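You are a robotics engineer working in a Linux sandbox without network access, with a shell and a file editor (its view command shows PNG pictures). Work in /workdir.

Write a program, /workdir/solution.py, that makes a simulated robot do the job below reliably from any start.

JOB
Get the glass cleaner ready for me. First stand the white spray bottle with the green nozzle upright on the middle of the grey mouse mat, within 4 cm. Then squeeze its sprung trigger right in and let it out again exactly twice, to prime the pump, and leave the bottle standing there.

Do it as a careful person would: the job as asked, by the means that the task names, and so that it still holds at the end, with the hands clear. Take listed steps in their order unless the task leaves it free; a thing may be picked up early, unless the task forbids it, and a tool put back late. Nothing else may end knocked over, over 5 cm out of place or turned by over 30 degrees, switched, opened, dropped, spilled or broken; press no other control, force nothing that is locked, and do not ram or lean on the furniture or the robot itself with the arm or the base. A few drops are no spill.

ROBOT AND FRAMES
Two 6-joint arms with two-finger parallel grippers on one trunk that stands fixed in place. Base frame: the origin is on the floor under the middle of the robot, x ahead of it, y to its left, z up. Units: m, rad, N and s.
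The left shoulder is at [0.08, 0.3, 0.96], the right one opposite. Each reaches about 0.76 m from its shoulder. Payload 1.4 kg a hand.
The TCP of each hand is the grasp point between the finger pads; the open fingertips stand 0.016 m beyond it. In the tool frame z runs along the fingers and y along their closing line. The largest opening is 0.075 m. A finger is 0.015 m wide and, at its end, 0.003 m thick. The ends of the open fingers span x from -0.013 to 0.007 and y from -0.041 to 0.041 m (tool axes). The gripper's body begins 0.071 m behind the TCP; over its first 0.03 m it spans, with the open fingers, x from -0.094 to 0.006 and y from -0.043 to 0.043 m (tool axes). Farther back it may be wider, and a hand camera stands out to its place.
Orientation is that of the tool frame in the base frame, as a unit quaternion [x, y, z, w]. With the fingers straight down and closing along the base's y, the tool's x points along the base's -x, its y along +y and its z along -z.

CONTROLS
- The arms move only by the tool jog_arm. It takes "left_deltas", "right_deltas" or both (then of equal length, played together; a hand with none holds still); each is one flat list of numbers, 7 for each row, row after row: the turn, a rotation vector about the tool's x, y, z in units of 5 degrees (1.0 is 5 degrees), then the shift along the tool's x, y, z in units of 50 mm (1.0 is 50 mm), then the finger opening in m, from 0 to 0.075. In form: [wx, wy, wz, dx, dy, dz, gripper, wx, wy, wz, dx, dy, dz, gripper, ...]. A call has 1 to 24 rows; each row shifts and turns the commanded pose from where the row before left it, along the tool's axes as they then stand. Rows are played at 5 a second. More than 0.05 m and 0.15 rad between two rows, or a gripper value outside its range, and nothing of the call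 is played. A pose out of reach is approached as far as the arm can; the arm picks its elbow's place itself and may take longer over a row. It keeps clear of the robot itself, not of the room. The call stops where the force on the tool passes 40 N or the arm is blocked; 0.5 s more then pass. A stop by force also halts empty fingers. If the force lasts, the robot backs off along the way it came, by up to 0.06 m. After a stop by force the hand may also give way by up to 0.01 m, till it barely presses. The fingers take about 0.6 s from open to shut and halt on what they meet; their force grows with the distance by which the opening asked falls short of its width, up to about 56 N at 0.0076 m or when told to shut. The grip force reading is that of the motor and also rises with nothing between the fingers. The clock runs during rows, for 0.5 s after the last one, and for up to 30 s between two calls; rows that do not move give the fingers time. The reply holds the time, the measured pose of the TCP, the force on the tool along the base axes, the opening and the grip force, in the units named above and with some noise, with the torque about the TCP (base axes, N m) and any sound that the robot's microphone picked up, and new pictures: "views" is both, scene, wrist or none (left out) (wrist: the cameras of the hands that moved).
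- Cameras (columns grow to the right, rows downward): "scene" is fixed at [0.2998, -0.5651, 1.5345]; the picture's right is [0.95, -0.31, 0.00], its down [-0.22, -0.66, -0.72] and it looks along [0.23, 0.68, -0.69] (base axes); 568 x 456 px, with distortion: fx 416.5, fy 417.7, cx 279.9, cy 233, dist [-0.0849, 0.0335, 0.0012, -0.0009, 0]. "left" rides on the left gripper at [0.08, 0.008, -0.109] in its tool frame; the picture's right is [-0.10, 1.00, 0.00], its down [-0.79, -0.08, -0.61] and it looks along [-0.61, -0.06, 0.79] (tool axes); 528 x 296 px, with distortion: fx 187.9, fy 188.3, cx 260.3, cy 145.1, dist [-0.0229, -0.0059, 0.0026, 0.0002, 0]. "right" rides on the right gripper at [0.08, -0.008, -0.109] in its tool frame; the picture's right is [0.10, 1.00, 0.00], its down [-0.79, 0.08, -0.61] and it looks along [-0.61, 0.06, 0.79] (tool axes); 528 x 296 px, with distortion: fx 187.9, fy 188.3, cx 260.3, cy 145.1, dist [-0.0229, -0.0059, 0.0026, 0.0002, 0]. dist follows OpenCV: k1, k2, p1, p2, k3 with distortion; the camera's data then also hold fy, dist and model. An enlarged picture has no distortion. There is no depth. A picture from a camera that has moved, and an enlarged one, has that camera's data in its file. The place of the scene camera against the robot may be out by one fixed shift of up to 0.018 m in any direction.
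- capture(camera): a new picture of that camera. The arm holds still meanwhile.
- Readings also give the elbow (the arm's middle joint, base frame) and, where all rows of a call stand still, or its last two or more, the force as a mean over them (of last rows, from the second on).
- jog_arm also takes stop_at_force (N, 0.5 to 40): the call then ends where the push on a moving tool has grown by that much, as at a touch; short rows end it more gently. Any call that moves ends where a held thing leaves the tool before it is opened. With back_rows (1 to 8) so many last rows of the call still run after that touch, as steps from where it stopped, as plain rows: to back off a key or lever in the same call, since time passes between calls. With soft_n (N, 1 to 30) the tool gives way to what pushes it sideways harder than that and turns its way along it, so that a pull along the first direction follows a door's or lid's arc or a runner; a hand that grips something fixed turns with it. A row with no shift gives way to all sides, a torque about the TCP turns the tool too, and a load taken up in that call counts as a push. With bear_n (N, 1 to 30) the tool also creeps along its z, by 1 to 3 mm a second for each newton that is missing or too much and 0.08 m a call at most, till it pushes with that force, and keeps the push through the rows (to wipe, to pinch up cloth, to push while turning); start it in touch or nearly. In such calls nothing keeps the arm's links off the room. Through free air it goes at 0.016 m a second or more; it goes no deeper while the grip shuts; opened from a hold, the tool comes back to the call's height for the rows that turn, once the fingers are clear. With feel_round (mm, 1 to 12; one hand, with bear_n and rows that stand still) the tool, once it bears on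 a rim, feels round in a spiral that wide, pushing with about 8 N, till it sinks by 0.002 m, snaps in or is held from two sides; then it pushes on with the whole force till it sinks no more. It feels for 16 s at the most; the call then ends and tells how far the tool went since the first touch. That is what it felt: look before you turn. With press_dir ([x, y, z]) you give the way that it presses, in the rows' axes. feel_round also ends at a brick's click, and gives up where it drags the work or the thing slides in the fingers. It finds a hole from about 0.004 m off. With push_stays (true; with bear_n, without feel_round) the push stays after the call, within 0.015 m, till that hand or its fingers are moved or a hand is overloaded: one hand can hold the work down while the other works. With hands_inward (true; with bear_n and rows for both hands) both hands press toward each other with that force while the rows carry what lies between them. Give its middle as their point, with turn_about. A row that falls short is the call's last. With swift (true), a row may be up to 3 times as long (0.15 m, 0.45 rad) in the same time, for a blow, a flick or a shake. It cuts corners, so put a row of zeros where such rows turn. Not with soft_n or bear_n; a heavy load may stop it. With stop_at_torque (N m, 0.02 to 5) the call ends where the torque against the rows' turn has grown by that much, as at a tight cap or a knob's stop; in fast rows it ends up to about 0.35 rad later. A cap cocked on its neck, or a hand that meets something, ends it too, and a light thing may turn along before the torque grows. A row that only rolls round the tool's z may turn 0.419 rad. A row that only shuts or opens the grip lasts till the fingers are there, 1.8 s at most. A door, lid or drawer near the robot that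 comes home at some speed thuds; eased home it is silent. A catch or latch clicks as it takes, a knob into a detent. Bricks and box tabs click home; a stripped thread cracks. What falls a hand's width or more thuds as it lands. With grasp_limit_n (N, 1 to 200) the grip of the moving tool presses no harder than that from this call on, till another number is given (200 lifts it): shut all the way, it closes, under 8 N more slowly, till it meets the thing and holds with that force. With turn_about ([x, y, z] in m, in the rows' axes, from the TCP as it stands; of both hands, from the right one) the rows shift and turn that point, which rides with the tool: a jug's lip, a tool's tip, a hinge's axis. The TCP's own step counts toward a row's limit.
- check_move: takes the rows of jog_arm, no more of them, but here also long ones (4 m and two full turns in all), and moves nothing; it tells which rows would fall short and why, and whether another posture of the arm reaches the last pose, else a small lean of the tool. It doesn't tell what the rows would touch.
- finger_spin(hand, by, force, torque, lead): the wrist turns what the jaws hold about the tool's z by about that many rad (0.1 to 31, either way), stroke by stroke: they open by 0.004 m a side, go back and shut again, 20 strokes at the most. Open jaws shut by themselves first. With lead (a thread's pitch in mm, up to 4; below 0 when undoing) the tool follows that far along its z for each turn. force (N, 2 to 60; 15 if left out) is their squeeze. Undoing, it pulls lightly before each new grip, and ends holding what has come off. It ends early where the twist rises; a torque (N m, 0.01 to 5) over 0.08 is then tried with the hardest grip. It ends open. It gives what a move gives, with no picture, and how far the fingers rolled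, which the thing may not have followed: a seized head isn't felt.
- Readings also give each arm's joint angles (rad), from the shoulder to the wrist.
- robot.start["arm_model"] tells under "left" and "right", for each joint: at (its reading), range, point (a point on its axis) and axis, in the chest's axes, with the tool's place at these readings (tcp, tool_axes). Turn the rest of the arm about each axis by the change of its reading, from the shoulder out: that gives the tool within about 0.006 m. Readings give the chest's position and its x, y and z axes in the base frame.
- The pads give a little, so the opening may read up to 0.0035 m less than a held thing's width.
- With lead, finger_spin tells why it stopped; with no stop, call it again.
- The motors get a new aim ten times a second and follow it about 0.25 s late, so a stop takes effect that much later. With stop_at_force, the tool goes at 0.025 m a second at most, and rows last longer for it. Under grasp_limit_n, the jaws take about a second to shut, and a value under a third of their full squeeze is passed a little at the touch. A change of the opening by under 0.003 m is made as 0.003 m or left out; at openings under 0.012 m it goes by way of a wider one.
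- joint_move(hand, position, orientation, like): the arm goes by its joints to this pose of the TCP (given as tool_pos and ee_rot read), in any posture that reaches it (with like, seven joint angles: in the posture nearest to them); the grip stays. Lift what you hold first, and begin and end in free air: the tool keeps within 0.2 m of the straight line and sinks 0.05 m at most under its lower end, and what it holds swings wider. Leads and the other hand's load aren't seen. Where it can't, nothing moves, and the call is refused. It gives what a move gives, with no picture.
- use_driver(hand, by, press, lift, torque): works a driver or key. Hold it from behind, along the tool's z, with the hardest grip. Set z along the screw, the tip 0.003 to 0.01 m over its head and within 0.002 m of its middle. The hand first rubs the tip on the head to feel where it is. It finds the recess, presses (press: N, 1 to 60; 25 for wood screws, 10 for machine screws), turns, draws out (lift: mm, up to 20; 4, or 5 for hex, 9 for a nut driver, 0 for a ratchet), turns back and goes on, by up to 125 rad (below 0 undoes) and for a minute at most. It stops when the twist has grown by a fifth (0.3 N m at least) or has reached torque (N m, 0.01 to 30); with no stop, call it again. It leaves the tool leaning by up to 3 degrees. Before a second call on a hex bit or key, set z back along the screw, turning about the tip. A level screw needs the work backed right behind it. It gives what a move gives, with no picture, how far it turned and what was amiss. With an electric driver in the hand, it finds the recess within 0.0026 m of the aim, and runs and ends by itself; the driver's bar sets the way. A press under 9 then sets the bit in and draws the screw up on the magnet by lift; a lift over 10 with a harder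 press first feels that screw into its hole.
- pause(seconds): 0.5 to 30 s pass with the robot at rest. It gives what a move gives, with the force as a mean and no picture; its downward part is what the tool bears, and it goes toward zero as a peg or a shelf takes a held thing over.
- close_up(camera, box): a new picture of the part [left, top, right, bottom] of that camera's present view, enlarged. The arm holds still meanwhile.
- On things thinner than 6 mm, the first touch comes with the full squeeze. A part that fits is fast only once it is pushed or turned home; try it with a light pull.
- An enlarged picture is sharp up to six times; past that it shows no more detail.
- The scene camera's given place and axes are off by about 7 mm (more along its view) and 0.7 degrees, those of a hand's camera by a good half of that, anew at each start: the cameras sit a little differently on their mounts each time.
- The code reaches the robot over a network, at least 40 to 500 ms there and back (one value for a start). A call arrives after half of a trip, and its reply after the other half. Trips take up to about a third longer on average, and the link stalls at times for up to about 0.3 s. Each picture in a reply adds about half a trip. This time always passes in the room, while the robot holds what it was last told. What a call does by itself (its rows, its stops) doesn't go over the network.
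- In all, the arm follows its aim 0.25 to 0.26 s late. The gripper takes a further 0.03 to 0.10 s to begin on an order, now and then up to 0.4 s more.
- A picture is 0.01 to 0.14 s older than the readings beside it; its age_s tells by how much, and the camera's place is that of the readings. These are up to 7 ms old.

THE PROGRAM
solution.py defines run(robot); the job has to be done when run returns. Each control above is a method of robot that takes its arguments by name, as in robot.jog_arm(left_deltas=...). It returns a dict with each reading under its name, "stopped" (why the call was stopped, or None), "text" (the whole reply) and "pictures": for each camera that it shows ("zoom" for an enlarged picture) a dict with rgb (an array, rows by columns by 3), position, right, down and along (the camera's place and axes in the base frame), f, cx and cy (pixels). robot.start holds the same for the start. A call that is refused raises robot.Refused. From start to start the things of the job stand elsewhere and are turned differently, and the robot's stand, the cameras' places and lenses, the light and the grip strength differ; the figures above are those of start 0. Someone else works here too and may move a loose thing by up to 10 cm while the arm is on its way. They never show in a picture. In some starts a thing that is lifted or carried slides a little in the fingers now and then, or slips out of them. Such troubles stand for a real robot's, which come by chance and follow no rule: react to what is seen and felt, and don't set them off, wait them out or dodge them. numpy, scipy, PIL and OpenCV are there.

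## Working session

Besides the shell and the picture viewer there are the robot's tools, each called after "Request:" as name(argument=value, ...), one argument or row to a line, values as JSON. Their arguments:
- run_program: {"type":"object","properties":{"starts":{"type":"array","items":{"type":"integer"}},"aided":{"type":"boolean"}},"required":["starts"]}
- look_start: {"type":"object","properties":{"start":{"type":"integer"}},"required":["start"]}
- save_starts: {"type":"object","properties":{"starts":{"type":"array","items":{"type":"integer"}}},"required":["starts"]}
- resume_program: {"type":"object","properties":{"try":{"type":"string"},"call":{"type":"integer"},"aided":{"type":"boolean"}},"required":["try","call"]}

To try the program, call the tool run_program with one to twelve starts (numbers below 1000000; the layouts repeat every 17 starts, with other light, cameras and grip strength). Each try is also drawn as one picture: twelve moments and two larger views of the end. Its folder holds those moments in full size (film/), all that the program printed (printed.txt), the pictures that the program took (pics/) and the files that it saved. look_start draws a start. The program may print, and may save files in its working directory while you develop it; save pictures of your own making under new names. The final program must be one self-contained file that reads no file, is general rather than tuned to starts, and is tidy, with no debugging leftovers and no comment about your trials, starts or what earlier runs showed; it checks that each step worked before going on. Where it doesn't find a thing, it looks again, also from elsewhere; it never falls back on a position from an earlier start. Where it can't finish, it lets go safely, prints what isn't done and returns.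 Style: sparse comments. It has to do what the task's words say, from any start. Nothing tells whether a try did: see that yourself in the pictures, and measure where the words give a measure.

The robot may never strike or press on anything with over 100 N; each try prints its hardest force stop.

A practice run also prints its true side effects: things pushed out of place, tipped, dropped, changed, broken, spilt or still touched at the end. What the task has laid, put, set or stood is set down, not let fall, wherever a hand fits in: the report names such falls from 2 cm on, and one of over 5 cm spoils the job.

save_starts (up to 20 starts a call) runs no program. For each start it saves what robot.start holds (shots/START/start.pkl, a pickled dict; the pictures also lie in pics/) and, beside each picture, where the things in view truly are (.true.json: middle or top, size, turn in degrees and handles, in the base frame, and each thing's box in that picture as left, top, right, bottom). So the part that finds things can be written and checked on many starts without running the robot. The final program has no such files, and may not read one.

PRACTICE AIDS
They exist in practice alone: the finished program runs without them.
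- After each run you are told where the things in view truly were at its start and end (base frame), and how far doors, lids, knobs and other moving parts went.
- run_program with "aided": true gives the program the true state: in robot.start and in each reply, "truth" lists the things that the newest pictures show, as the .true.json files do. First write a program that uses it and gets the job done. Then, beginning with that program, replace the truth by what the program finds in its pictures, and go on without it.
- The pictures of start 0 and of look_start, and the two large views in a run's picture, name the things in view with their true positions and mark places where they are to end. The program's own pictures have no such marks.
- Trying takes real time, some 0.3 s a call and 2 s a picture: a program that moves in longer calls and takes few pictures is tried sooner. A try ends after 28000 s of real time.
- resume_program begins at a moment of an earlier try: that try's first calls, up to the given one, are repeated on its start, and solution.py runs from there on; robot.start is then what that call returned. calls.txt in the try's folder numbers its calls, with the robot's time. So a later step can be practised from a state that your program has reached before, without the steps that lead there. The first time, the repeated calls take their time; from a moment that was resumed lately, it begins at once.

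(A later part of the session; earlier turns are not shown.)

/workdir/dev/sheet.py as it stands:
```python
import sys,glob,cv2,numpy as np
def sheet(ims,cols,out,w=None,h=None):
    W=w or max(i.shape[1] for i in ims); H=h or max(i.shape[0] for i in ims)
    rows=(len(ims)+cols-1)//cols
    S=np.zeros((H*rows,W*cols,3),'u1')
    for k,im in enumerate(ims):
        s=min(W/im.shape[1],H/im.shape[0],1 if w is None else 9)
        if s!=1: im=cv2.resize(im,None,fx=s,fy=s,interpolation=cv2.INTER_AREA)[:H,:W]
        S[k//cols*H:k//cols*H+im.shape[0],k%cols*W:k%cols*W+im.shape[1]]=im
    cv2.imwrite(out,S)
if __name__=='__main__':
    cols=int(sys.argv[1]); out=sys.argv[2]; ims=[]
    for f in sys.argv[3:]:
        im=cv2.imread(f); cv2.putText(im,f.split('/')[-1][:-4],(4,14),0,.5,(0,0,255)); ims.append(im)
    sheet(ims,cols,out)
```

```bash
cd /workdir && cat src/00_head.py src/10_view.py src/20_bottle.py
```

```text
"""Stand the spray bottle on the mouse mat and prime its pump with two squeezes."""
from functools import lru_cache

import cv2
import numpy as np
from scipy.spatial import ConvexHull
from scipy.spatial.transform import Rotation

MM = 0.001
DEG = np.pi / 180
DESK = 0.80
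MAT_SIZE = np.array([0.23, 0.19])
MAT_TOP = DESK + 0.003
OPEN = 0.075
UP = np.array([0.0, 0.0, 1.0])


class Trouble(Exception):
    """A step did not work."""


# ---------------------------------------------------------------- geometry

def rot(vector):
    return cv2.Rodrigues(np.asarray(vector, float))[0]


def rotvec(R):
    return Rotation.from_matrix(R).as_rotvec()


def frame(R=np.eye(3), p=(0, 0, 0)):
    T = np.eye(4)
    T[:3, :3], T[:3, 3] = R, p
    return T


def inverse(T):
    return frame(T[:3, :3].T, -T[:3, :3].T @ T[:3, 3])


def apply(T, points):
    return np.asarray(points) @ T[:3, :3].T + T[:3, 3]


def shifted(T, offset):
    return frame(T[:3, :3], T[:3, 3] + offset)


def unit(v):
    return v / (np.linalg.norm(v, axis=-1, keepdims=True) + 1e-12)


def wrap(angle):
    return (angle + np.pi) % (2 * np.pi) - np.pi


def heading(v):
    return np.arctan2(v[1], v[0])


def gap(a, b):
    return float(np.hypot(a[0] - b[0], a[1] - b[1]))


# ---------------------------------------------------------------- pictures

def camera_pose(picture):
    axes = np.array([picture["right"], picture["down"], picture["along"]]).T
    return frame(Rotation.from_matrix(axes).as_matrix(), picture["position"])


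class View:
    """A picture without distortion, with the camera's pose."""

    def __init__(self, picture, pose=None):
        self.f = np.array([picture["f"], picture.get("fy", picture["f"])], float)
        self.centre = np.array([picture["cx"], picture["cy"]], float)
        self.pose = camera_pose(picture) if pose is None else pose
        self.eye = self.pose[:3, 3]
        rgb = np.asarray(picture["rgb"], np.uint8)
        if picture.get("dist") is not None:
            K = np.array([[self.f[0], 0, self.centre[0]], [0, self.f[1], self.centre[1]], [0, 0, 1]])
            rgb = cv2.undistort(rgb, K, np.asarray(picture["dist"], float))
        self.size = np.array(rgb.shape[1::-1])
        self.rgb = cv2.GaussianBlur(rgb.astype(np.float32), (0, 0), 0.7)
        r, g, b = cv2.split(np.log(self.rgb + 10))
        green = [g - (1 - k) * r - k * b for k in (0.22, 0.42)]
        green = np.minimum(*(x - np.median(x) for x in green))
        self.teal = np.clip((green - 0.04) / 0.12, 0, 1) * (self.rgb[..., 0] < 225)

    def project(self, points):
        local = apply(inverse(self.pose), points)
        return self.centre + self.f * local[..., :2] / np.maximum(local[..., 2:], 1e-3)

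    def rays(self, pixels):
        flat = (np.asarray(pixels, float) - self.centre) / self.f
        return unit(np.concatenate([flat, np.ones_like(flat[..., :1])], -1) @ self.pose[:3, :3].T)

    def scale(self, point):
        """Pixels per metre at a point."""
        return self.f[0] / max(apply(inverse(self.pose), point)[2], 0.02)

    def shows(self, pixels):
        return np.all((pixels > 2) & (pixels < self.size - 3), axis=-1)


def sample(image, pixels):
    return cv2.remap(image, pixels.astype(np.float32), None, cv2.INTER_LINEAR, borderMode=cv2.BORDER_REPLICATE)


def find_edges(view, pixels, normals, teal_side, reach):
    """Offset along each normal to the best edge, and how clear that edge is (0 to 1)."""
    steps = np.arange(-reach - 3, reach + 4)
    line = pixels[:, None] + steps[:, None] * normals[:, None]
    colour, teal = sample(view.rgb, line), sample(view.teal, line)
    change = np.linalg.norm(colour[:, 4:-2] - colour[:, 2:-4], axis=-1)
    contrast = change / (colour[:, 3:-3].mean(-1) + 25)
    fall = np.clip((teal[:, :-6] - teal[:, 6:]) * teal_side[:, None], 0, 1)
    strength = np.where(teal_side[:, None] != 0, fall * np.tanh(contrast * 4), np.tanh(contrast * 5))
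    padded = np.pad(change, ((0, 0), (1, 1)), constant_values=np.inf)
    peak = (change >= padded[:, :-2]) & (change > padded[:, 2:])
    score = strength * peak * np.exp(-0.7 * (steps[3:-3] / reach) ** 2)
    rows, best = np.arange(len(pixels)), np.clip(score.argmax(1), 1, 2 * reach - 1)
    a, b, c = (change[rows, best + k] for k in (-1, 0, 1))
    fine = np.clip(0.5 * (c - a) / np.maximum(2 * b - a - c, 1e-3), -0.5, 0.5)
    return best - reach + fine, (strength * peak)[rows, best]


def fit_edges(view, outline, pose, prior, about, spread, reaches):
    """Move a model until its outline lies on the picture's edges; returns the pose and the share that fits."""
    share = 0.0
    for reach in reaches:
        points, normals, teal_side, weight = outline(pose)
        if len(points) < 12:
            return pose, 0.0
        pixels = view.project(apply(pose, points))
        offsets, clarity = find_edges(view, pixels, normals, teal_side, reach)
        targets = pixels + offsets[:, None] * normals
        for _ in range(4):
            world, pivot = apply(pose, points), apply(pose, about)
            pixels = view.project(world)
            miss = ((targets - pixels) * normals).sum(1)
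            slope = np.stack([((view.project(world + 1e-5 * e) - pixels) * normals).sum(1) for e in np.eye(3)], 1) / 1e-5
            J = np.hstack([slope, np.cross(world - pivot, slope)])
            w = 0.3 * weight * clarity / (1 + (miss / (0.25 * reach)) ** 2) / max(1.0, 0.1 * reach) ** 2
            drift = np.r_[apply(prior, about) - pivot, rotvec(prior[:3, :3] @ pose[:3, :3].T)]
            step = np.linalg.solve((J.T * w) @ J + np.diag(spread ** -2.0), (J.T * w) @ miss + drift / spread ** 2)
            R = rot(step[3:]) @ pose[:3, :3]
            pose = frame(R, pivot + step[:3] - R @ about)
        share = np.average(clarity / (1 + (miss / 1.5) ** 4), weights=weight)
    return pose, share


# ---------------------------------------------------------------- the bottle
# Its frame: origin under the neck, x the way the nozzle points, z up.

COLLAR = np.array([0, 0, 0.216])
PIVOT = np.array([0.0355, 0, 0.248])
STROKE = 20 * DEG


class Solid:
    """A convex part; edges of weight 0 only hide what lies behind."""

    def __init__(self, points, teal=False, weight=1.0):
        hull = ConvexHull(points)
        self.points, self.teal, self.weight = points[hull.vertices], teal, weight
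        self.planes = np.unique(hull.equations.round(6), axis=0)


def rings(*levels):
    t = np.arange(24) * np.pi / 12
    return MM * np.vstack([np.c_[a * np.cos(t), b * np.sin(t), np.full(24, h)] for h, a, b in levels])


def slab(profile, half, bevel):
    profile = np.array(profile, float)
    along = unit(np.roll(profile, -1, 0) - profile)
    inner = profile + 1.4 * bevel * unit(along - np.roll(along, 1, 0))
    layers = [(profile, half - bevel), (profile, bevel - half), (inner, half), (inner, -half)]
    return MM * np.vstack([np.c_[p[:, 0], np.full(len(p), y), p[:, 1]] for p, y in layers])


#PARTS
def parts_from(P, pull=0.0):
    hinge = frame(p=PIVOT) @ frame(rot([0, pull, 0])) @ frame(p=-PIVOT)
    g = lambda *names: [(P[n + 'u'], P[n + 'h']) for n in names]
    return [
        Solid(rings((P['c0'], P['cr'], P['cr']), (P['c1'], P['cr'], P['cr'])), teal=True),
        Solid(rings((P['c1'], P['sr'], P['sr']), (241, P['sr'], P['sr'])), teal=True, weight=0.5),
        Solid(apply(hinge, slab(g('t0', 't1', 'k1', 'k0'), P['tw'], 0.6)), teal=True),
        Solid(apply(hinge, slab(g('k0', 'k1') + [(P['p1'], 246), (P['p0'], 244)], P['tw'], 0.6)), teal=True),
        Solid(slab([(45, P['n0']), (P['nu'], P['n0']), (P['nu'], P['n1']), (45, P['n1'])], P['nw'], 0.6), teal=True),
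        Solid(slab(g('a', 'b', 'c', 'd', 'e', 'f', 'g'), P['hw'], P['hb']), weight=0.6),
        Solid(slab(g('a', 'g', 'i', 'j'), P['hw'], P['hb']), weight=0.6),
        Solid(rings((P['e0'], P['er'], P['er']), (P['c0'], P['er'], P['er'])), weight=0.6),
        Solid(rings((P['s0'], P['sa0'], P['sb0']), (P['s1'], P['sa1'], P['sb1']), (P['e0'], P['er'], P['er'])), weight=0.3),
        Solid(rings((0, 53, 29), (100, 53, 29), (P['s0'], P['sa0'], P['sb0'])), weight=0.0),
    ]
PARAMS = dict(c0=207, c1=225, cr=16.5, sr=11, t0u=39.5, t0h=198, t1u=44.5, t1h=198, k1u=47, k1h=217, k0u=40, k0h=217, p1=39, p0=32, tw=6,
    n0=251, n1=266, nu=58.5, nw=7.5, au=-14, ah=239, bu=13, bh=239, cu=45, ch=248, du=45, dh=269, eu=-24, eh=267, fu=-30, fh=262, gu=-32, gh=256,
    iu=-39, ih=231, ju=-33, jh=227, hw=12, hb=1.5, e0=182, er=13, s0=118, sa0=47, sb0=27, s1=150, sa1=30, sb1=20)
PARAMS.update({'c0': 207.5, 'c1': 225.6, 'cr': 16.5, 'sr': 10.7, 't0u': 39.4, 't0h': 200.1, 't1u': 43.7, 't1h': 200.7, 'k1u': 47.0, 'k1h': 218.3, 'k0u': 39.6, 'k0h': 219.5, 'p1': 40.5, 'p0': 31.1, 'tw': 6.6, 'n0': 252.2, 'n1': 267.1, 'nu': 57.8, 'nw': 7.8, 'au': -14.9, 'ah': 239.0, 'bu': 11.7, 'bh': 239.6, 'cu': 44.1, 'ch': 250.0, 'du': 42.5, 'dh': 269.6, 'eu': -24.2, 'eh': 265.4, 'fu': -31.5, 'fh': 259.2, 'gu': -34.0, 'gh': 253.0, 'iu': -39.1, 'ih': 229.6, 'ju': -33.5, 'jh': 225.0, 'hw': 11.3, 'hb': 1.0, 'e0': 180.6, 'er': 13.9, 's0': 118, 'sa0': 47, 'sb0': 27, 's1': 150.1, 'sa1': 27.8, 'sb1': 20.0})
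@lru_cache(None)
def bottle_parts(pull=0.0):
    return parts_from(PARAMS, pull)
#END


def first_hit(parts, view, pose, pixels):
    """Index of the part seen at each pixel, or -1."""
    eye = apply(inverse(pose), view.eye)
    rays = (view.rays(pixels) @ pose[:3, :3]).astype(np.float32)
    nearest, index = np.full(rays.shape[:-1], np.inf), np.full(rays.shape[:-1], -1)
    for i, part in enumerate(parts):
        planes = part.planes.astype(np.float32)
        rate = rays @ planes[:, :3].T + np.float32(1e-9)
        t = -(planes[:, :3] @ eye + planes[:, 3]).astype(np.float32) / rate
        enter, leave = np.where(rate < 0, t, 0).max(-1), np.where(rate > 0, t, np.inf).min(-1)
        hit = (enter < leave) & (enter < nearest)
        nearest[hit], index[hit] = enter[hit], i
    return index


def teal_parts(parts):
    return np.array([part.teal for part in parts] + [False])


def silhouette(parts, view, pose):
    """Model points on the visible outlines, with their normals, teal side and weight."""
    scale = view.scale(apply(pose, COLLAR))
    points, normals, owner = [], [], []
    for i, part in enumerate(parts):
        if not part.weight:
            continue
        pixels = view.project(apply(pose, part.points))
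        ring = cv2.convexHull(pixels.astype(np.float32), returnPoints=False).ravel()
        ring = np.r_[ring, ring[0]]
        sides = np.diff(pixels[ring], axis=0)
        run = np.r_[0, np.cumsum(np.linalg.norm(sides, axis=1))]
        spacing = max(1.5, 1.6 * MM * scale)
        at = np.arange(spacing / 2, run[-1], spacing)
        k = np.searchsorted(run, at) - 1
        t = ((at - run[k]) / (run[k + 1] - run[k]))[:, None]
        points.append(part.points[ring[k]] * (1 - t) + part.points[ring[k + 1]] * t)
        normals.append(unit(sides[k])[:, ::-1] * [1, -1])
        owner.append(np.full(len(at), i))
    points, normals, owner = np.vstack(points), np.vstack(normals), np.concatenate(owner)
    pixels = view.project(apply(pose, points))
    inner, outer = first_hit(parts, view, pose, np.stack([pixels - s * scale * MM * normals for s in (0.5, -1.0)]))
    teal = teal_parts(parts)
    teal_side = teal[inner].astype(int) - teal[outer]
    keep = (inner == owner) & ((teal_side != 0) | (outer < 0)) & view.shows(pixels)
    weight = np.array([part.weight for part in parts])[owner]
    return points[keep], normals[keep], teal_side[keep], weight[keep]


def head_patch(view, pose, margin=0):
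    """A grid of pixels, about 2.5 mm apart, that covers the head."""
    collar = apply(pose, COLLAR)
    step = 2.5 * MM * view.scale(collar)
    ticks = np.arange(-30 - margin, 31 + margin) * step
    return view.project(collar) + np.stack(np.meshgrid(ticks, ticks), -1), step


def teal_overlap(parts, view, pose):
    grid, _ = head_patch(view, pose)
    shown = view.shows(grid)
    model, seen = teal_parts(parts)[first_hit(parts, view, pose, grid)] * shown, sample(view.teal, grid) * shown
    return 2 * (model * seen).sum() / (model.sum() + seen.sum() + 5)


def refine_bottle(view, pose, prior, spread, parts, rough=True):
    """Fit the bottle to the picture; returns its pose and a mark from 0 to 1."""
    scale = view.scale(apply(pose, COLLAR))
    reaches = [max(3, int(r * MM * scale)) for r in ((6, 6, 4, 4, 2.5, 2.5, 1.5, 1.5) if rough else (3, 2, 1.5, 1.5))]
    pose, share = fit_edges(view, lambda T: silhouette(parts, view, T), pose, prior, COLLAR, spread, reaches)
    return pose, (share + teal_overlap(parts, view, pose)) / 2


def upright(collar, yaw):
    return frame(rot([0, 0, yaw]), collar - COLLAR)


def match_head(view, collar, yaws, zooms):
    """Coarse guesses, best first, for a bottle whose collar is near a point."""
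    parts = bottle_parts()
    teal = teal_parts(parts)
    grid, _ = head_patch(view, upright(collar, 0))
    wide, step = head_patch(view, upright(collar, 0), margin=7)
    middle = view.project(collar)
    blurred = cv2.GaussianBlur(view.teal, (0, 0), 0.5 * step)
    seen = [sample(blurred, middle + (wide - middle) * zoom) for zoom in zooms]
    guesses = []
    for yaw in yaws:
        model = teal[first_hit(parts, view, upright(collar, yaw), grid)].astype(np.float32)
        model = cv2.GaussianBlur(model, (0, 0), 0.6)
        for zoom, patch in zip(zooms, seen):
            _, mark, _, at = cv2.minMaxLoc(cv2.matchTemplate(patch, model, cv2.TM_CCORR_NORMED))
            ray = view.rays(middle + (np.array(at) - 7) * step * zoom)
            guesses.append((mark, upright(view.eye + ray * np.linalg.norm(collar - view.eye) / zoom, yaw)))
    return sorted(guesses, key=lambda g: -g[0])


def teal_blobs(view):
    """The thickest spot of each teal patch, with its radius, biggest first."""
    mask = (view.teal > 0.45).astype(np.uint8)
    count, labels = cv2.connectedComponents(mask)
    depth = cv2.distanceTransform(cv2.morphologyEx(mask, cv2.MORPH_CLOSE, np.ones((3, 3), np.uint8)), cv2.DIST_L2, 5)
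    blobs = []
    for i in range(1, count):
        here = np.where(labels == i, depth, 0)
        blobs.append((np.argwhere(here > 0.95 * here.max())[0, ::-1].astype(float), float(here.max())))
    return sorted((b for b in blobs if b[1] > 1.8), key=lambda b: -b[1])


def best_bottle(view, collars, zooms, spread):
    yaws = np.arange(-180, 180, 15) * DEG
    guesses = sorted((g for c in collars for g in match_head(view, c, yaws, zooms)), key=lambda g: -g[0])
    picked = []
    for mark, pose in guesses:
        if mark > 0.75 * guesses[0][0] and len(picked) < 5 and all(
                abs(wrap(heading(pose[:, 0]) - heading(p[:, 0]))) > 20 * DEG or gap(pose[:, 3], p[:, 3]) > 0.06
                for p in picked):
            picked.append(pose)
    fits = [refine_bottle(view, pose, pose, spread, bottle_parts()) for pose in picked]
    return max(fits, key=lambda fit: fit[1], default=(None, 0.0))


def on_desk(point):
    return 0.25 < point[0] < 0.95 and abs(point[1]) < 0.65


def bottle_from_afar(view):
    """The standing bottle in a picture of the scene camera."""
    collars = []
    for pixel, radius in teal_blobs(view):
        ray = view.rays(pixel)
        collar = view.eye + ray * (DESK + COLLAR[2] - view.eye[2]) / min(ray[2], -0.05)
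        if on_desk(collar) and 5 * MM < radius / view.scale(collar) < 22 * MM:
            collars.append(collar)
    return best_bottle(view, collars[:8], [1.0], np.array([0.05, 0.05, 0.002, DEG, DEG, 1]))


NEAR_SPREAD = np.array([0.05, 0.05, 0.05, 4 * DEG, 4 * DEG, 1])


def bottle_from_near(view):
    """The standing bottle in a picture of a hand's camera."""
    collars = []
    for pixel, radius in teal_blobs(view)[:3]:
        ray = view.rays(pixel)
        collar = view.eye + ray * view.f[0] * 0.011 / radius / (ray @ view.pose[:3, 2])
        if abs(collar[2] - DESK - COLLAR[2]) < 0.15 and np.linalg.norm(collar - view.eye) < 0.8:
            collars.append(collar)
    return best_bottle(view, collars, 1.12 ** np.arange(-3, 7), NEAR_SPREAD)
```

```bash
cd /workdir && cat src/25_mat.py src/30_fingers.py src/40_hand.py
```

```text
# ---------------------------------------------------------------- the mat

def mat_edges(view, pose):
    """Points along the mat's straight edges, with their normals in the picture."""
    corners = np.c_[np.array([(1, 1), (-1, 1), (-1, -1), (1, -1), (1, 1)]) * MAT_SIZE / 2, np.zeros(5)]
    t = np.linspace(0.08, 0.92, 30)[:, None]
    points = np.vstack([a + t * (b - a) for a, b in zip(corners, corners[1:])])
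    pixels = view.project(apply(pose, points))
    along = np.repeat(unit(pixels[29::30] - pixels[::30]), 30, axis=0)
    keep = view.shows(pixels) & (apply(inverse(view.pose) @ pose, points)[:, 2] > 0.02)
    return points[keep], along[keep, ::-1] * [1, -1], np.zeros(keep.sum()), np.ones(keep.sum())


def mat_guesses(view):
    """Marks and poses of the mat-sized rectangles that are plain, grey and edged, best first."""
    cell = 5 * MM
    ticks = np.arange(-120, 121) * cell
    grid = np.stack([*np.meshgrid(ticks, ticks), np.zeros((len(ticks),) * 2)], -1)
    shade = np.log(view.rgb + 15) @ np.float32([[0.33, -2.0, -1.5], [0.33, 0, 3.0], [0.33, 2.0, -1.5]])
    length, width = np.round(MAT_SIZE / cell / 2).astype(int)
    guesses = []
    for yaw in np.arange(0, 180, 4) * DEG:
        plane = frame(rot([0, 0, yaw]), [0.52, 0.1, MAT_TOP])
        world = apply(plane, grid)
        pixels = view.project(world)
        shown = view.shows(pixels) & ((world - view.eye) @ view.pose[:3, 2] > 0.02)
        middle = (np.abs(world[..., 0] - 0.52) < 0.24) & (np.abs(world[..., 1] - 0.1) < 0.42)
        if not (shown & middle).any():
            continue
        top = sample(shade, pixels)
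        across, down = (np.linalg.norm(np.roll(top, 1, k) - np.roll(top, -1, k), axis=-1) for k in (1, 0))
        bluer = top[..., 1] - np.median(top[shown & middle, 1])
        plain = shown * np.clip(bluer / 0.15, 0, 1) / (1 + (np.hypot(across, down) / 0.12) ** 4) * (top[..., 0] > 3.9)
        ends = cv2.blur(shown * np.tanh(np.maximum(across - down, 0) / 0.15), (1, 2 * width - 5))
        sides = cv2.blur(shown * np.tanh(np.maximum(down - across, 0) / 0.15), (2 * length - 5, 1))
        edged = sum(np.roll(ends, s * length, 1) + np.roll(sides, s * width, 0) for s in (1, -1)) / 4
        marks = middle * edged * cv2.blur(plain, (2 * length - 3, 2 * width - 3))
        at = np.unravel_index(marks.argmax(), marks.shape)
        guesses.append((np.sqrt(max(marks[at], 0)), frame(plane[:3, :3], world[at])))
    return sorted(guesses, key=lambda g: -g[0])


def mat_in(view):
    """The mat's pose and a mark from 0 to 1."""
    guesses = mat_guesses(view)
    if not guesses:
        return None, 0.0
    mark, guess = guesses[0]
    reaches = [max(3, int(r * MM * view.scale(guess[:3, 3]))) for r in (10, 8, 6, 5)]
    spread = np.array([0.02, 0.02, 0.001, 0.3 * DEG, 0.3 * DEG, 0.2])
    return fit_edges(view, lambda T: mat_edges(view, T), guess, guess, np.zeros(3), spread, reaches)[0], mark


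# ---------------------------------------------------------------- the fingers
# A finger's outline as its camera sees it, in the tool frame, with y counted from the inner face.

FINGER = MM * np.array([(6.5, 19.2, -42), (6.5, 11.7, -24), (6.5, 6.7, -12), (6.5, 4.1, 3), (6.5, 1.9, 14.8),
                        (4.6, 0, 16.4), (-4.9, 0, 16.6), (-10.4, 0, 12), (-25.2, 0, -8), (-37.7, 0, -28)])


def finger_outlines(opening):
    return [(FINGER + [0, opening / 2, 0]) * [1, side, 1] for side in (1, -1)]


def finger_solids(pose, opening):
    return [Solid(apply(pose, chain), weight=0) for chain in finger_outlines(opening)]


def finger_edges(view, pose, opening):
    points, normals = [], []
    for chain, side in zip(finger_outlines(opening), (1, -1)):
        pixels = view.project(apply(pose, chain))
        for i, along in enumerate(np.diff(pixels, axis=0)):
            n = max(2, int(np.linalg.norm(along) / 3))
            points.append(np.linspace(chain[i], chain[i + 1], 2 * n + 1)[1::2])
            normals.append(np.tile(side * unit(along)[::-1] * [-1, 1], (n, 1)))
    points, normals = np.vstack(points), np.vstack(normals)
    keep = view.shows(view.project(apply(pose, points)))
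    return points[keep], normals[keep], np.zeros(keep.sum()), np.ones(keep.sum())


def fingers_in(view, opening):
    """Where the fingers are in a view posed in the tool frame, and the share of their outline that fits."""
    points, normals, _, _ = finger_edges(view, np.eye(4), opening)
    pixels, tips = view.project(points), np.array([0, 0, 0.01])
    scale = view.scale(tips)
    light = cv2.GaussianBlur(np.log(view.rgb[..., :2].mean(-1) + 15), (0, 0), 0.4 * MM * scale)
    ticks = np.arange(-12, 12.1, 0.6) * MM * scale
    shifts = np.stack(np.meshgrid(ticks, ticks), -1).reshape(-1, 1, 2)
    outside, inside = (sample(light, pixels + shifts + s * MM * scale * normals) for s in (1, -1))
    shift = shifts[np.tanh(4 * (outside - inside)).mean(1).argmax(), 0]
    pose = frame(p=view.pose[:3, :2] @ shift / scale)
    reaches = [max(3, int(r * MM * scale)) for r in (3, 2.5, 2, 1.5, 1, 1)]
    spread = np.array([0.004] * 3 + [0.4 * DEG] * 3)
    return fit_edges(view, lambda T: finger_edges(view, T, opening), pose, np.eye(4), view.eye, spread, reaches)


# ---------------------------------------------------------------- the arms

WRIST = np.array([-0.044, 0, -0.167])
UPPER_ARM, FOREARM, WRIST_LINK, SHOULDER = 0.264, 0.252, 0.074, 0.02
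WEIGHT = 9.8
PART_WEIGHT = 3.0
LIFT = 0.045
HAND_POINTS = np.array([(0, y, z) for y in (-0.04, 0, 0.04) for z in (0.016, -0.03, -0.08, -0.13, -0.18, -0.24)])


def level(yaw, pitch=0.0):
    """Fingers horizontal with the camera beneath; a positive pitch lowers the tips."""
    return rot([0, 0, yaw]) @ rot([0, np.pi / 2 + pitch, 0])


def drawn_back(pose, distance):
    return shifted(pose, -distance * unit(pose[:3, 2] * [1, 1, 0]))


def between(a, b, t):
    return frame(a[:3, :3] @ rot(t * rotvec(a[:3, :3].T @ b[:3, :3])), a[:3, 3] + t * (b[:3, 3] - a[:3, 3]))


def ease(t):
    return t * t * (3 - 2 * t)


def zoom_on(robot, camera, view, point, radius):
    """An enlarged picture of what lies round a point."""
    half = np.clip(radius * view.scale(point), 25, view.size[1] / 2 - 1)
    middle = np.clip(view.project(point), half, view.size - half)
    return robot.close_up(camera=camera, box=np.r_[middle - half, middle + half].tolist())["pictures"]["zoom"]


class Hand:
    """One arm. Its poses are the readings, corrected by the lean that its camera has shown."""

    def __init__(self, robot, side):
        self.robot, self.side, self.sign = robot, side, 1 if side == "left" else -1
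        self.reply, self.opening, self.lean = robot.start, OPEN, np.zeros(2)
        joints = np.array(robot.start["arm_model"][side]["point"]) + robot.start["chest position"]
        self.base = np.r_[joints[0, :2], joints[1, 2]]
        self.aim = self.pose
        self.lens = robot.start["pictures"][side]
        self.mount = inverse(self.pose) @ camera_pose(self.lens)
        self.calibrated = False

    def read(self, name):
        return np.array(self.reply[f"{self.side}_{name}"])

    @property
    def pose(self):
        return self.leaned(frame(Rotation.from_quat(self.read("ee_rot")).as_matrix(), self.read("tool_pos")), 1)

    @property
    def width(self):
        return float(self.read("grip_width"))

    def hinge(self, pose):
        """The common direction of the shoulder's, elbow's and wrist's axes."""
        return unit(np.cross(UP, apply(pose, WRIST) - self.base))

    def leaned(self, pose, sign):
        pitch, roll = sign * self.lean
        return frame(rot(pitch * self.hinge(pose)) @ pose[:3, :3] @ rot([0, 0, roll]), pose[:3, 3])

    def braced(self, pose, load):
        """Where to aim so that the soft joints hold a level pose under a load."""
        hinge = self.hinge(pose)
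        out = np.cross(hinge, UP)
        shoulder, wrist = self.base + SHOULDER * out, apply(pose, WRIST) - WRIST_LINK * out
        span = np.linalg.norm(wrist - shoulder)
        corner = np.arccos(min((UPPER_ARM ** 2 + span ** 2 - FOREARM ** 2) / (2 * UPPER_ARM * span), 1))
        elbow = shoulder + rot(-corner * hinge) @ (wrist - shoulder) * UPPER_ARM / span
        aim = pose
        for joint, stiffness in ((wrist, 10), (elbow, 80), (shoulder, 80)):
            R = rot(-hinge * load * ((pose[:3, 3] - joint) @ out) / stiffness)
            aim = frame(R, joint - R @ joint) @ aim
        return aim

    def strain(self, pose):
        """How near a level pose is to the arm's limits; 1 is out of reach."""
        wrist = apply(pose, WRIST) - self.base
        stretch = np.hypot(np.hypot(*wrist[:2]) - SHOULDER - WRIST_LINK, wrist[2])
        bend = abs(wrap(heading(pose[:, 2]) - heading(wrist)))
        return max((stretch - 0.39) / 0.12, (0.2 - stretch) / 0.09, bend / (80 * DEG))

    def play(self, poses, openings=None, **options):
        self.aim = self.aim @ inverse(poses[0]) @ poses[-1]
        poses = [self.leaned(pose, -1) for pose in poses]
        steps = [inverse(a) @ b for a, b in zip(poses, poses[1:])]
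        openings = [self.opening] * len(steps) if openings is None else openings
        rows = [[*rotvec(s[:3, :3]) / (5 * DEG), *s[:3, 3] / 0.05, w] for s, w in zip(steps, openings)]
        self.opening = openings[-1]
        for i in range(0, len(rows), 24):
            deltas = {f"{self.side}_deltas": np.ravel(rows[i:i + 24]).tolist()}
            self.reply = self.robot.jog_arm(**deltas, **options)
            if self.reply["stopped"]:
                self.aim = self.pose
                break
        return self.reply["stopped"]

    def follow(self, path, speed=0.2, **options):
        """Go along path(0..1), easing in and out."""
        poses = [path(t) for t in np.linspace(0, 1, 21)]
        steps = [inverse(a) @ b for a, b in zip(poses, poses[1:])]
        pace = max(max(np.linalg.norm(s[:3, 3]), 0.3 * np.linalg.norm(rotvec(s[:3, :3]))) for s in steps)
        t = np.linspace(0, 1, int(150 * pace / speed) + 3)
        return self.play([path(x) for x in ease(t)], **options)

    def move(self, goal, speed=0.15, **options):
        start = self.pose
        stopped = self.follow(lambda t: between(start, goal, t), speed, **options)
        if stopped:
            raise Trouble(f"the {self.side} arm was stopped: {stopped}")

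    def aim_at(self, aim, speed=0.08):
        start = self.aim
        return self.follow(lambda t: between(start, aim, t), speed)

    def hop(self, start, goal):
        """Lift the held bottle, carry it and lower it. That takes one call: the robot gives up a call that ends with a joint sagging so far."""
        self.aim_at(self.braced(start, PART_WEIGHT))
        rows = np.arange(1, 25)
        pace = np.interp(rows, [3, 7, 16, 20], [0, 1, 1, 0])
        way = np.cumsum(pace) / pace.sum()
        raised = np.interp(rows, [0, 4, 18, 23], [0, 1, 1, 0])
        loads = np.interp(rows, [0, 3, 19, 24], [PART_WEIGHT, WEIGHT, WEIGHT, PART_WEIGHT])
        aims = [self.braced(shifted(between(start, goal, t), LIFT * up * UP), load) for t, up, load in zip(way, raised, loads)]
        return self.play([self.aim] + aims)

    def grip(self, opening, **options):
        self.play([self.pose] * 3, [opening] * 2, **options)

    def swing(self, start, goal, dip, hop):
        """A path that turns about the arm's base, drawn in by dip and raised by hop on the way."""
        ends = []
        for pose in (start, goal):
            wrist = apply(pose, WRIST) - self.base
            ends.append((heading(wrist), frame(rot([0, 0, -heading(wrist)]) @ pose[:3, :3],
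                                               [np.hypot(*wrist[:2]), 0, wrist[2]])))

        def path(t):
            bulge = np.sin(np.pi * t)
            local = between(ends[0][1], ends[1][1], ease(t) if dip or hop else t)
            turn = ends[0][0] + (ease(t) if dip or hop else t) * (ends[1][0] - ends[0][0])
            local = shifted(local, [-dip * bulge, 0, hop * bulge])
            return frame(rot([0, 0, turn]), self.base) @ local @ frame(p=-WRIST)
        return path

    def travel(self, goal, bottle=None):
        """Go to a pose by the plainest way that keeps clear of the bottle."""
        start, ticks = self.pose, np.linspace(0, 1, 25)

        def room(pose):
            if bottle is None:
                return 1.0
            aside = np.linalg.norm((apply(pose, HAND_POINTS) - apply(bottle, COLLAR))[:, :2], axis=1).min()
            return max(aside, pose[2, 3] - DESK - 0.30)

        needed = min(room(start), room(goal), 0.14) - 0.01
        limit = max(self.strain(start), self.strain(goal), 0.95) + 0.02
        paths = [self.swing(start, goal, dip, hop) for hop in (0, 0.3) for dip in (0, 0.04, 0.08, 0.12, 0.16)]
        faults = [max(max(10 * (needed - room(p)), self.strain(p) - limit, 0) for p in map(path, ticks)) for path in paths]
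        if min(faults) > 0.3:
            raise Trouble(f"the {self.side} arm has no free way")
        stopped = self.follow(paths[int(np.argmin(faults))])
        if stopped:
            raise Trouble(f"the {self.side} arm was stopped: {stopped}")

    def park(self, bottle=None, yaw=35 * DEG):
        R = level(self.sign * yaw)
        goal = frame(R, self.base + [0, 0, 0.08] + 0.38 * R[:, 2])
        if np.linalg.norm(goal[:3, 3] - self.pose[:3, 3]) > 0.02:
            self.travel(goal, bottle)

    def calibrate(self):
        """Find how the camera really sits, from its view of the open fingers."""
        picture = zoom_on(self.robot, self.side, View(self.lens, self.mount), np.array([-0.008, 0, -0.005]), 0.075)
        fingers, share = fingers_in(View(picture, self.mount), self.width)
        if share > 0.75:
            self.mount, self.calibrated = inverse(fingers) @ self.mount, True
        return self.calibrated

    def view_of(self, point, radius):
        pose = self.pose @ self.mount
        return View(zoom_on(self.robot, self.side, View(self.lens, pose), point, radius), pose)

    def track(self, view, bottle, pull=0.0, rough=True):
        fingers = finger_solids(inverse(bottle) @ self.pose, self.width)
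        return refine_bottle(view, bottle, bottle, NEAR_SPREAD, bottle_parts(pull) + fingers, rough)

    def locate(self, bottle, doubt):
        """Look at the standing bottle, expected within doubt of a pose. Its upright also gives the hand's lean."""
        head = apply(bottle, [0.01, 0, 0.225])
        view = self.view_of(head, 0.075 + doubt)
        seen, mark = self.track(view, bottle) if doubt < 0.03 else (None, 0.0)
        if mark < 0.15:
            seen, mark = max((seen, mark), bottle_from_near(view), key=lambda fit: fit[1])
        if mark < 0.15:
            raise Trouble(f"the {self.side} camera does not see the bottle")
        pose, tilt = self.pose, np.cross(seen[:3, 2], UP)
        if np.linalg.norm(tilt) > np.sin(12 * DEG):
            raise Trouble("the bottle does not look upright")
        axes = np.c_[self.hinge(pose), pose[:3, 2]][:2]
        self.lean = self.lean + np.linalg.solve(axes.T @ axes + 0.3 * np.eye(2), axes.T @ tilt[:2])
        seen = self.pose @ inverse(pose) @ seen
        return upright(apply(seen, COLLAR), heading(seen[:, 0]))
```

```bash
cd /workdir && cat src/50_job.py dev/spy.py dev/lib.py dev/tracks.py
```

```text
# ---------------------------------------------------------------- the job

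STANDOFF = 0.16
NECK_OPENING = 0.056


def neck_grip(angle):
    """The hand's pose on the neck, in the bottle's frame."""
    return drawn_back(frame(level(angle, -4 * DEG), [0, 0, 0.185]), 0.007)


def trigger_grip(side):
    """The hand's pose with one finger behind the collar and one before the trigger."""
    return drawn_back(frame(level(side * np.pi / 2, -5 * DEG), [0.015, 0, 0.198]), 0.002)


def effort(hand, pose):
    strain = max(hand.strain(pose), hand.strain(drawn_back(pose, STANDOFF)))
    sideways = heading(pose[:, 2]) / (60 * DEG)
    return np.inf if strain >= 1 else strain ** 2 + 3 * strain ** 8 + 0.3 * sideways ** 4


class Job:
    def __init__(self, robot):
        self.robot = robot
        self.hands = [Hand(robot, side) for side in ("left", "right")]
        self.bottle = None
        self.squeezes = 0

    def survey(self):
        view = View(self.robot.capture(camera="scene")["pictures"]["scene"])
        bottle, bottle_mark = bottle_from_afar(view)
        mat, mat_mark = mat_in(view)
        return bottle if bottle_mark > 0.55 else None, mat if mat_mark > 0.62 else None

    def squeeze_plan(self, bottle):
        plans = [(effort(hand, bottle @ trigger_grip(side)), hand, side) for hand in self.hands for side in (1, -1)]
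        return min(plans, key=lambda plan: plan[0])

    def carry_plan(self, bottle, mat):
        """The hand, its grip and the bottle's new heading that suit the lifting and the squeezing best."""
        nozzle, plans = heading(bottle[:, 0]), []
        ends = [(turn, frame(rot([0, 0, nozzle + turn]), mat[:3, 3])) for turn in np.arange(-80, 81, 10) * DEG]
        ends = [(end, self.squeeze_plan(end)[0] + 0.2 * turn ** 2) for turn, end in ends]
        for angle in [*range(-100, 101, 5), 175, 180, 185]:
            grip = neck_grip(angle * DEG)
            awkward = np.interp(abs(angle), [0, 10, 25, 60, 75, 90, 100, 175], [0, 0.05, 0.5, 0.5, 0.05, 0, 0.3, 1])
            for hand in self.hands:
                cost = effort(hand, bottle @ grip) + awkward
                if cost < np.inf:
                    plans += [(cost + later + effort(hand, end @ grip), hand, grip, end) for end, later in ends]
        cost, *plan = min(plans, key=lambda plan: plan[0], default=(np.inf,))
        if cost == np.inf:
            raise Trouble("the bottle or the mat is out of reach")
        return plan

    def reach(self, hand, grip, opening):
        """Bring the fingers round the bottle in stages, by sight."""
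        hand.opening = opening
        hand.travel(drawn_back(self.bottle @ grip, STANDOFF), self.bottle)
        self.bottle = hand.locate(self.bottle, 0.12)
        for back, tolerance in ((0.1, 0.01), (0.045, 0.003), (0.0, 0.003)):
            for _ in range(4):
                hand.move(drawn_back(self.bottle @ grip, back), 0.1 if back else 0.05)
                before, self.bottle = self.bottle, hand.locate(self.bottle, 0.01)
                if gap(before[:, 3], self.bottle[:, 3]) > 0.025:
                    raise Trouble("the bottle has moved")
                miss = inverse(drawn_back(self.bottle @ grip, back)) @ hand.pose
                if np.abs(miss[:3, 3] * [0.8, 1, 0.6]).max() < tolerance and np.linalg.norm(rotvec(miss[:3, :3])) < 4 * DEG:
                    break
            else:
                if np.abs(miss[:3, 3]).max() > 2 * tolerance:
                    raise Trouble("the hand does not get into place")

    def withdraw(self, hand):
        hand.move(drawn_back(hand.pose, 0.12), 0.1)

    def held(self, hand, held):
        bottle = hand.pose @ held
        hand.track(hand.view_of(apply(bottle, [0.01, 0, 0.215]), 0.08), bottle)
        return held

    def carry(self, bottle, mat):
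        hand, grip, end = self.carry_plan(bottle, mat)
        self.reach(hand, grip, NECK_OPENING)
        hand.grip(0.0, grasp_limit_n=200)
        hand.aim = start = hand.pose
        held = self.held(hand, inverse(start) @ self.bottle)
        end = shifted(end, (start @ held)[:3, 3] - bottle[:3, 3])
        hand.hop(start, end @ inverse(held))
        held = self.held(hand, held)
        for _ in range(2):
            foot = hand.pose @ held
            hand.aim_at(frame(rot([0, 0, heading(foot[:, 0])]), foot[:3, 3]) @ inverse(held))
        held = self.held(hand, held)
        self.survey()
        hand.play([hand.pose] * 9, [0.03, 0.034, 0.038, 0.044, 0.05] + [NECK_OPENING] * 3)
        self.bottle = hand.locate(hand.pose @ held, 0.02)
        self.withdraw(hand)
        hand.park(self.bottle)

    def prime(self):
        _, hand, side = self.squeeze_plan(self.bottle)
        self.reach(hand, trigger_grip(side), OPEN)
        for _ in range(2):
            start = hand.pose
            hand.play([start] * 4, [0.071, 0.067, 0.064])
            path = [shifted(start, -d * self.bottle[:3, 0]) for d in (0, 0.002, 0.004, 0.0055, 0.0055, 0.0055, 0.0055, 0.0055)]
            hand.play(path, [0.06, 0.056, 0.052, 0.048, 0.044, 0.04, 0.04])
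            hand.view_of(apply(self.bottle, [0.01, 0, 0.225]), 0.08)
            hand.play(path[::-1], [0.044, 0.048, 0.052, 0.056, 0.06, 0.066, OPEN])
            self.bottle = hand.locate(self.bottle, 0.01)
        self.withdraw(hand)
        hand.park(self.bottle)

    def do(self):
        for hand in self.hands:
            hand.park()
            hand.calibrate()
        self.bottle, mat = self.survey()
        self.carry(self.bottle, mat)
        self.bottle, mat = self.survey()
        self.prime()
        self.survey()


def run(robot):
    Job(robot).do()


# ======== development only
import pickle, traceback
np.set_printoptions(precision=1, suppress=True, linewidth=200)
LOG = []; TRUTH = {}; _F = []
def say(*a):
    _F.append(' '.join(str(x) for x in a))
class Spy:
    def __init__(s, robot): s.r = robot; s.start = robot.start; s.Refused = robot.Refused; s.n = 0; s.note(robot.start)
    def note(s, r):
        for t in r.get('truth') or []: TRUTH[t['name']] = t
    def __getattr__(s, name):
        def call(**kw):
            r = getattr(s.r, name)(**kw); s.note(r); s.n += 1
            if name == 'jog_arm':
                h = 'left' if 'left_deltas' in kw else 'right'; d = np.reshape(kw[h + '_deltas'], (-1, 7))
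                say(f"#{s.n} t{r['clock']:.0f} {h[0]} n{len(d)}", 'p', np.array(r[h + '_tool_pos']) * 1000, 'F', np.array(r[h + '_wrist_force']),
                    f"w{1000 * r[h + '_grip_width']:.1f}/{1000 * d[-1, 6]:.0f} f{r[h + '_finger_force']:.0f}", {k: v for k, v in kw.items() if 'deltas' not in k and k != 'press_dir'} or '', r['stopped'] or '',
                    r['text'][r['text'].lower().find('sound'):][:60] if 'sound' in r['text'].lower() else '')
            elif r.get('pictures'):
                b = TRUTH.get('spray bottle'); g = TRUTH.get('spray bottle trigger')
                if b and r.get('truth'): say(f'#{s.n}   true', np.array(b['centre']) * 1000, 'yaw', (b['yaw'] + 360) % 360 - 180, 'tilt', b.get('tilt'), 'trig', g and g.get('now'))
            LOG.append(dict(n=s.n, name=name, kw=kw, r=r))
            return r
        return call
def _wrap(owner, name, show):
    f = owner[name] if isinstance(owner, dict) else getattr(owner, name)
    def g(*a, **k):
        r = f(*a, **k); show(r, *a, **k); return r
    owner.__setitem__(name, g) if isinstance(owner, dict) else setattr(owner, name, g)
def _pose(T): return 'None' if T is None else f'{T[:3, 3] * 1000} {np.degrees(heading(T[:, 0])):.0f}'
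def _rel(h, B):
    D = inverse(B) @ h.pose; return f'hand {D[:3, 3] * 1000} yaw {np.degrees(heading(D[:, 2])):.1f} pitch {-np.degrees(D[2, 2]):.1f} roll {np.degrees(D[2, 1]):.1f}'
_wrap(Hand, 'locate', lambda r, h, *a, **k: say('  locate', _pose(r), _rel(h, r), 'lean', np.degrees(h.lean)))
_wrap(Hand, 'track', lambda r, h, v, b, *a, **k: (say(f'  track {r[1]:.2f}', _rel(h, r[0]), a or ''), LOG.append(dict(name='track', view=(v.rgb.astype('u1'), v.f, v.centre, v.pose), prior=b, fit=r, hand=h.pose, w=h.width, a=a))))
_wrap(Hand, 'view_of', lambda v, h, *a, **k: LOG[-1].update(pose=v.pose, hand=h.pose, w=h.width))
_wrap(Hand, 'calibrate', lambda r, h: say('calibrated', h.side, r))
_wrap(globals(), 'fingers_in', lambda r, *a: say(f'  fingers {r[1]:.2f}', r[0][:3, 3] * 1000))
_wrap(globals(), 'bottle_from_near', lambda r, v: say(f'  near {r[1]:.2f}'))
_wrap(globals(), 'bottle_from_afar', lambda r, v: say(f'  afar {r[1]:.2f}', _pose(r[0])))
_wrap(globals(), 'mat_in', lambda r, v, *a: say(f'  mat {r[1]:.2f}', _pose(r[0])))
_wrap(Job, 'carry_plan', lambda r, j, b, m: say('plan', r[0].side, 'grip %.0f' % np.degrees(heading(r[1][:, 2])), 'from', _pose(b), 'to', _pose(r[2])))
_wrap(Job, 'held', lambda r, j, h, b: say('  held foot', (h.pose @ r)[:3, 3] * 1000, 'tilt', np.degrees((h.pose @ r)[:2, 2]), 'off', (h.aim - h.pose)[:3, 3] * 1000))
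_run = run
def run(robot):
    try: _run(Spy(robot))
    except Exception: say(traceback.format_exc()); print(traceback.format_exc()[-120:])
    open('spy.txt', 'w').write('\n'.join(_F) + '\n')
    pickle.dump(LOG, open('log.pkl', 'wb'))
import glob,pickle,json,time,sys
exec(''.join(open(f).read() for f in sorted(glob.glob('/workdir/src/*.py'))))
from sheet import sheet
np.set_printoptions(precision=3,suppress=True,linewidth=170)
def truth_pose(b):
    nz=np.radians(b['yaw']+180); n=np.array([np.cos(nz),np.sin(nz),0]); p=np.array(b['centre'])-0.003*n; p[2]-=.135
    return frame(rot([0,0,nz]),p)
def draw(view,pose,parts=None,half=None,out=340,flip=False):
    im=np.clip(255*(view.rgb/255)**.8,0,255).astype('u1')[...,::-1].copy()
    if pose is None: return cv2.resize(im,(out,out))
    c=apply(pose,COLLAR); half=half or 0.075*view.scale(c); m=view.project(c); k=out/(2*half)
    A=np.array([[k,0,out/2-k*m[0]],[0,k,out/2-k*m[1]]]); im=cv2.warpAffine(im,A,(out,out),flags=cv2.INTER_CUBIC)
    P,N,S,W=silhouette(parts or bottle_parts(),view,pose)
    for p,s in zip(view.project(apply(pose,P)),S):
        q=(p-m)*k+out/2; cv2.circle(im,(int(q[0]*16),int(q[1]*16)),12,(0,0,255) if s else (255,0,255),-1,cv2.LINE_AA,4)
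    return im[::-1,::-1].copy() if flip else im
def logs(tag):
    for f in sorted(glob.glob('/workdir/runs/005_*/log.pkl')):
        d=pickle.load(open(f,'rb'))
        for e in d['log']:
            if e['tag']==tag: yield f.split('/')[3][9:],e,d
def shots():
    for i in sorted(int(p.split('/')[-1]) for p in glob.glob('/workdir/shots/*')):
        s=pickle.load(open(f'/workdir/shots/{i}/start.pkl','rb')); T={}
        for c in ['scene','left','right']:
            for t in json.load(open(f'/workdir/shots/{i}/pics/000_{c}.true.json'))['things']: T.setdefault(t['name'],t)
        yield i,s,T
def perr(pose,true):
    return np.r_[(apply(pose,COLLAR)-apply(true,COLLAR))*1000,np.degrees(rotvec(pose[:3,:3]@true[:3,:3].T))]
from lib import *
def mkview(t):
    v=View.__new__(View); rgb,v.f,v.centre,v.pose=t; v.eye=v.pose[:3,3]; v.rgb=rgb.astype('f4'); v.size=np.array(rgb.shape[1::-1]); return v
def views(run):
    for e in pickle.load(open(run+'/log.pkl','rb')):
        if 'pose' in e: yield e,View(e['r']['pictures']['zoom'],e['pose'])
if __name__=='__main__':
    run=sorted(glob.glob('/workdir/runs/'+sys.argv[1]))[-1]; L=pickle.load(open(run+'/log.pkl','rb')); ims=[]
    for i,e in enumerate(L):
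        if 'pose' not in e: continue
        if len(sys.argv)>2 and str(e['n']) not in sys.argv[2:]: continue
        v=View(e['r']['pictures']['zoom'],e['pose']); t=L[i+1] if i+1<len(L) and L[i+1]['name']=='track' else None
        if t: im=draw(v,t['fit'][0],bottle_parts(*t['a'][:1])+finger_solids(inverse(t['fit'][0])@e['hand'],e['w']),flip=True)
        else: im=draw(v,None)[::-1,::-1].copy()
        cv2.putText(im,'%d %.2f'%(e['n'],t['fit'][1] if t else 0),(4,20),0,.6,(0,255,255),2); ims.append(im)
    sheet(ims,min(len(ims),5),'/workdir/pics/a.png')
```

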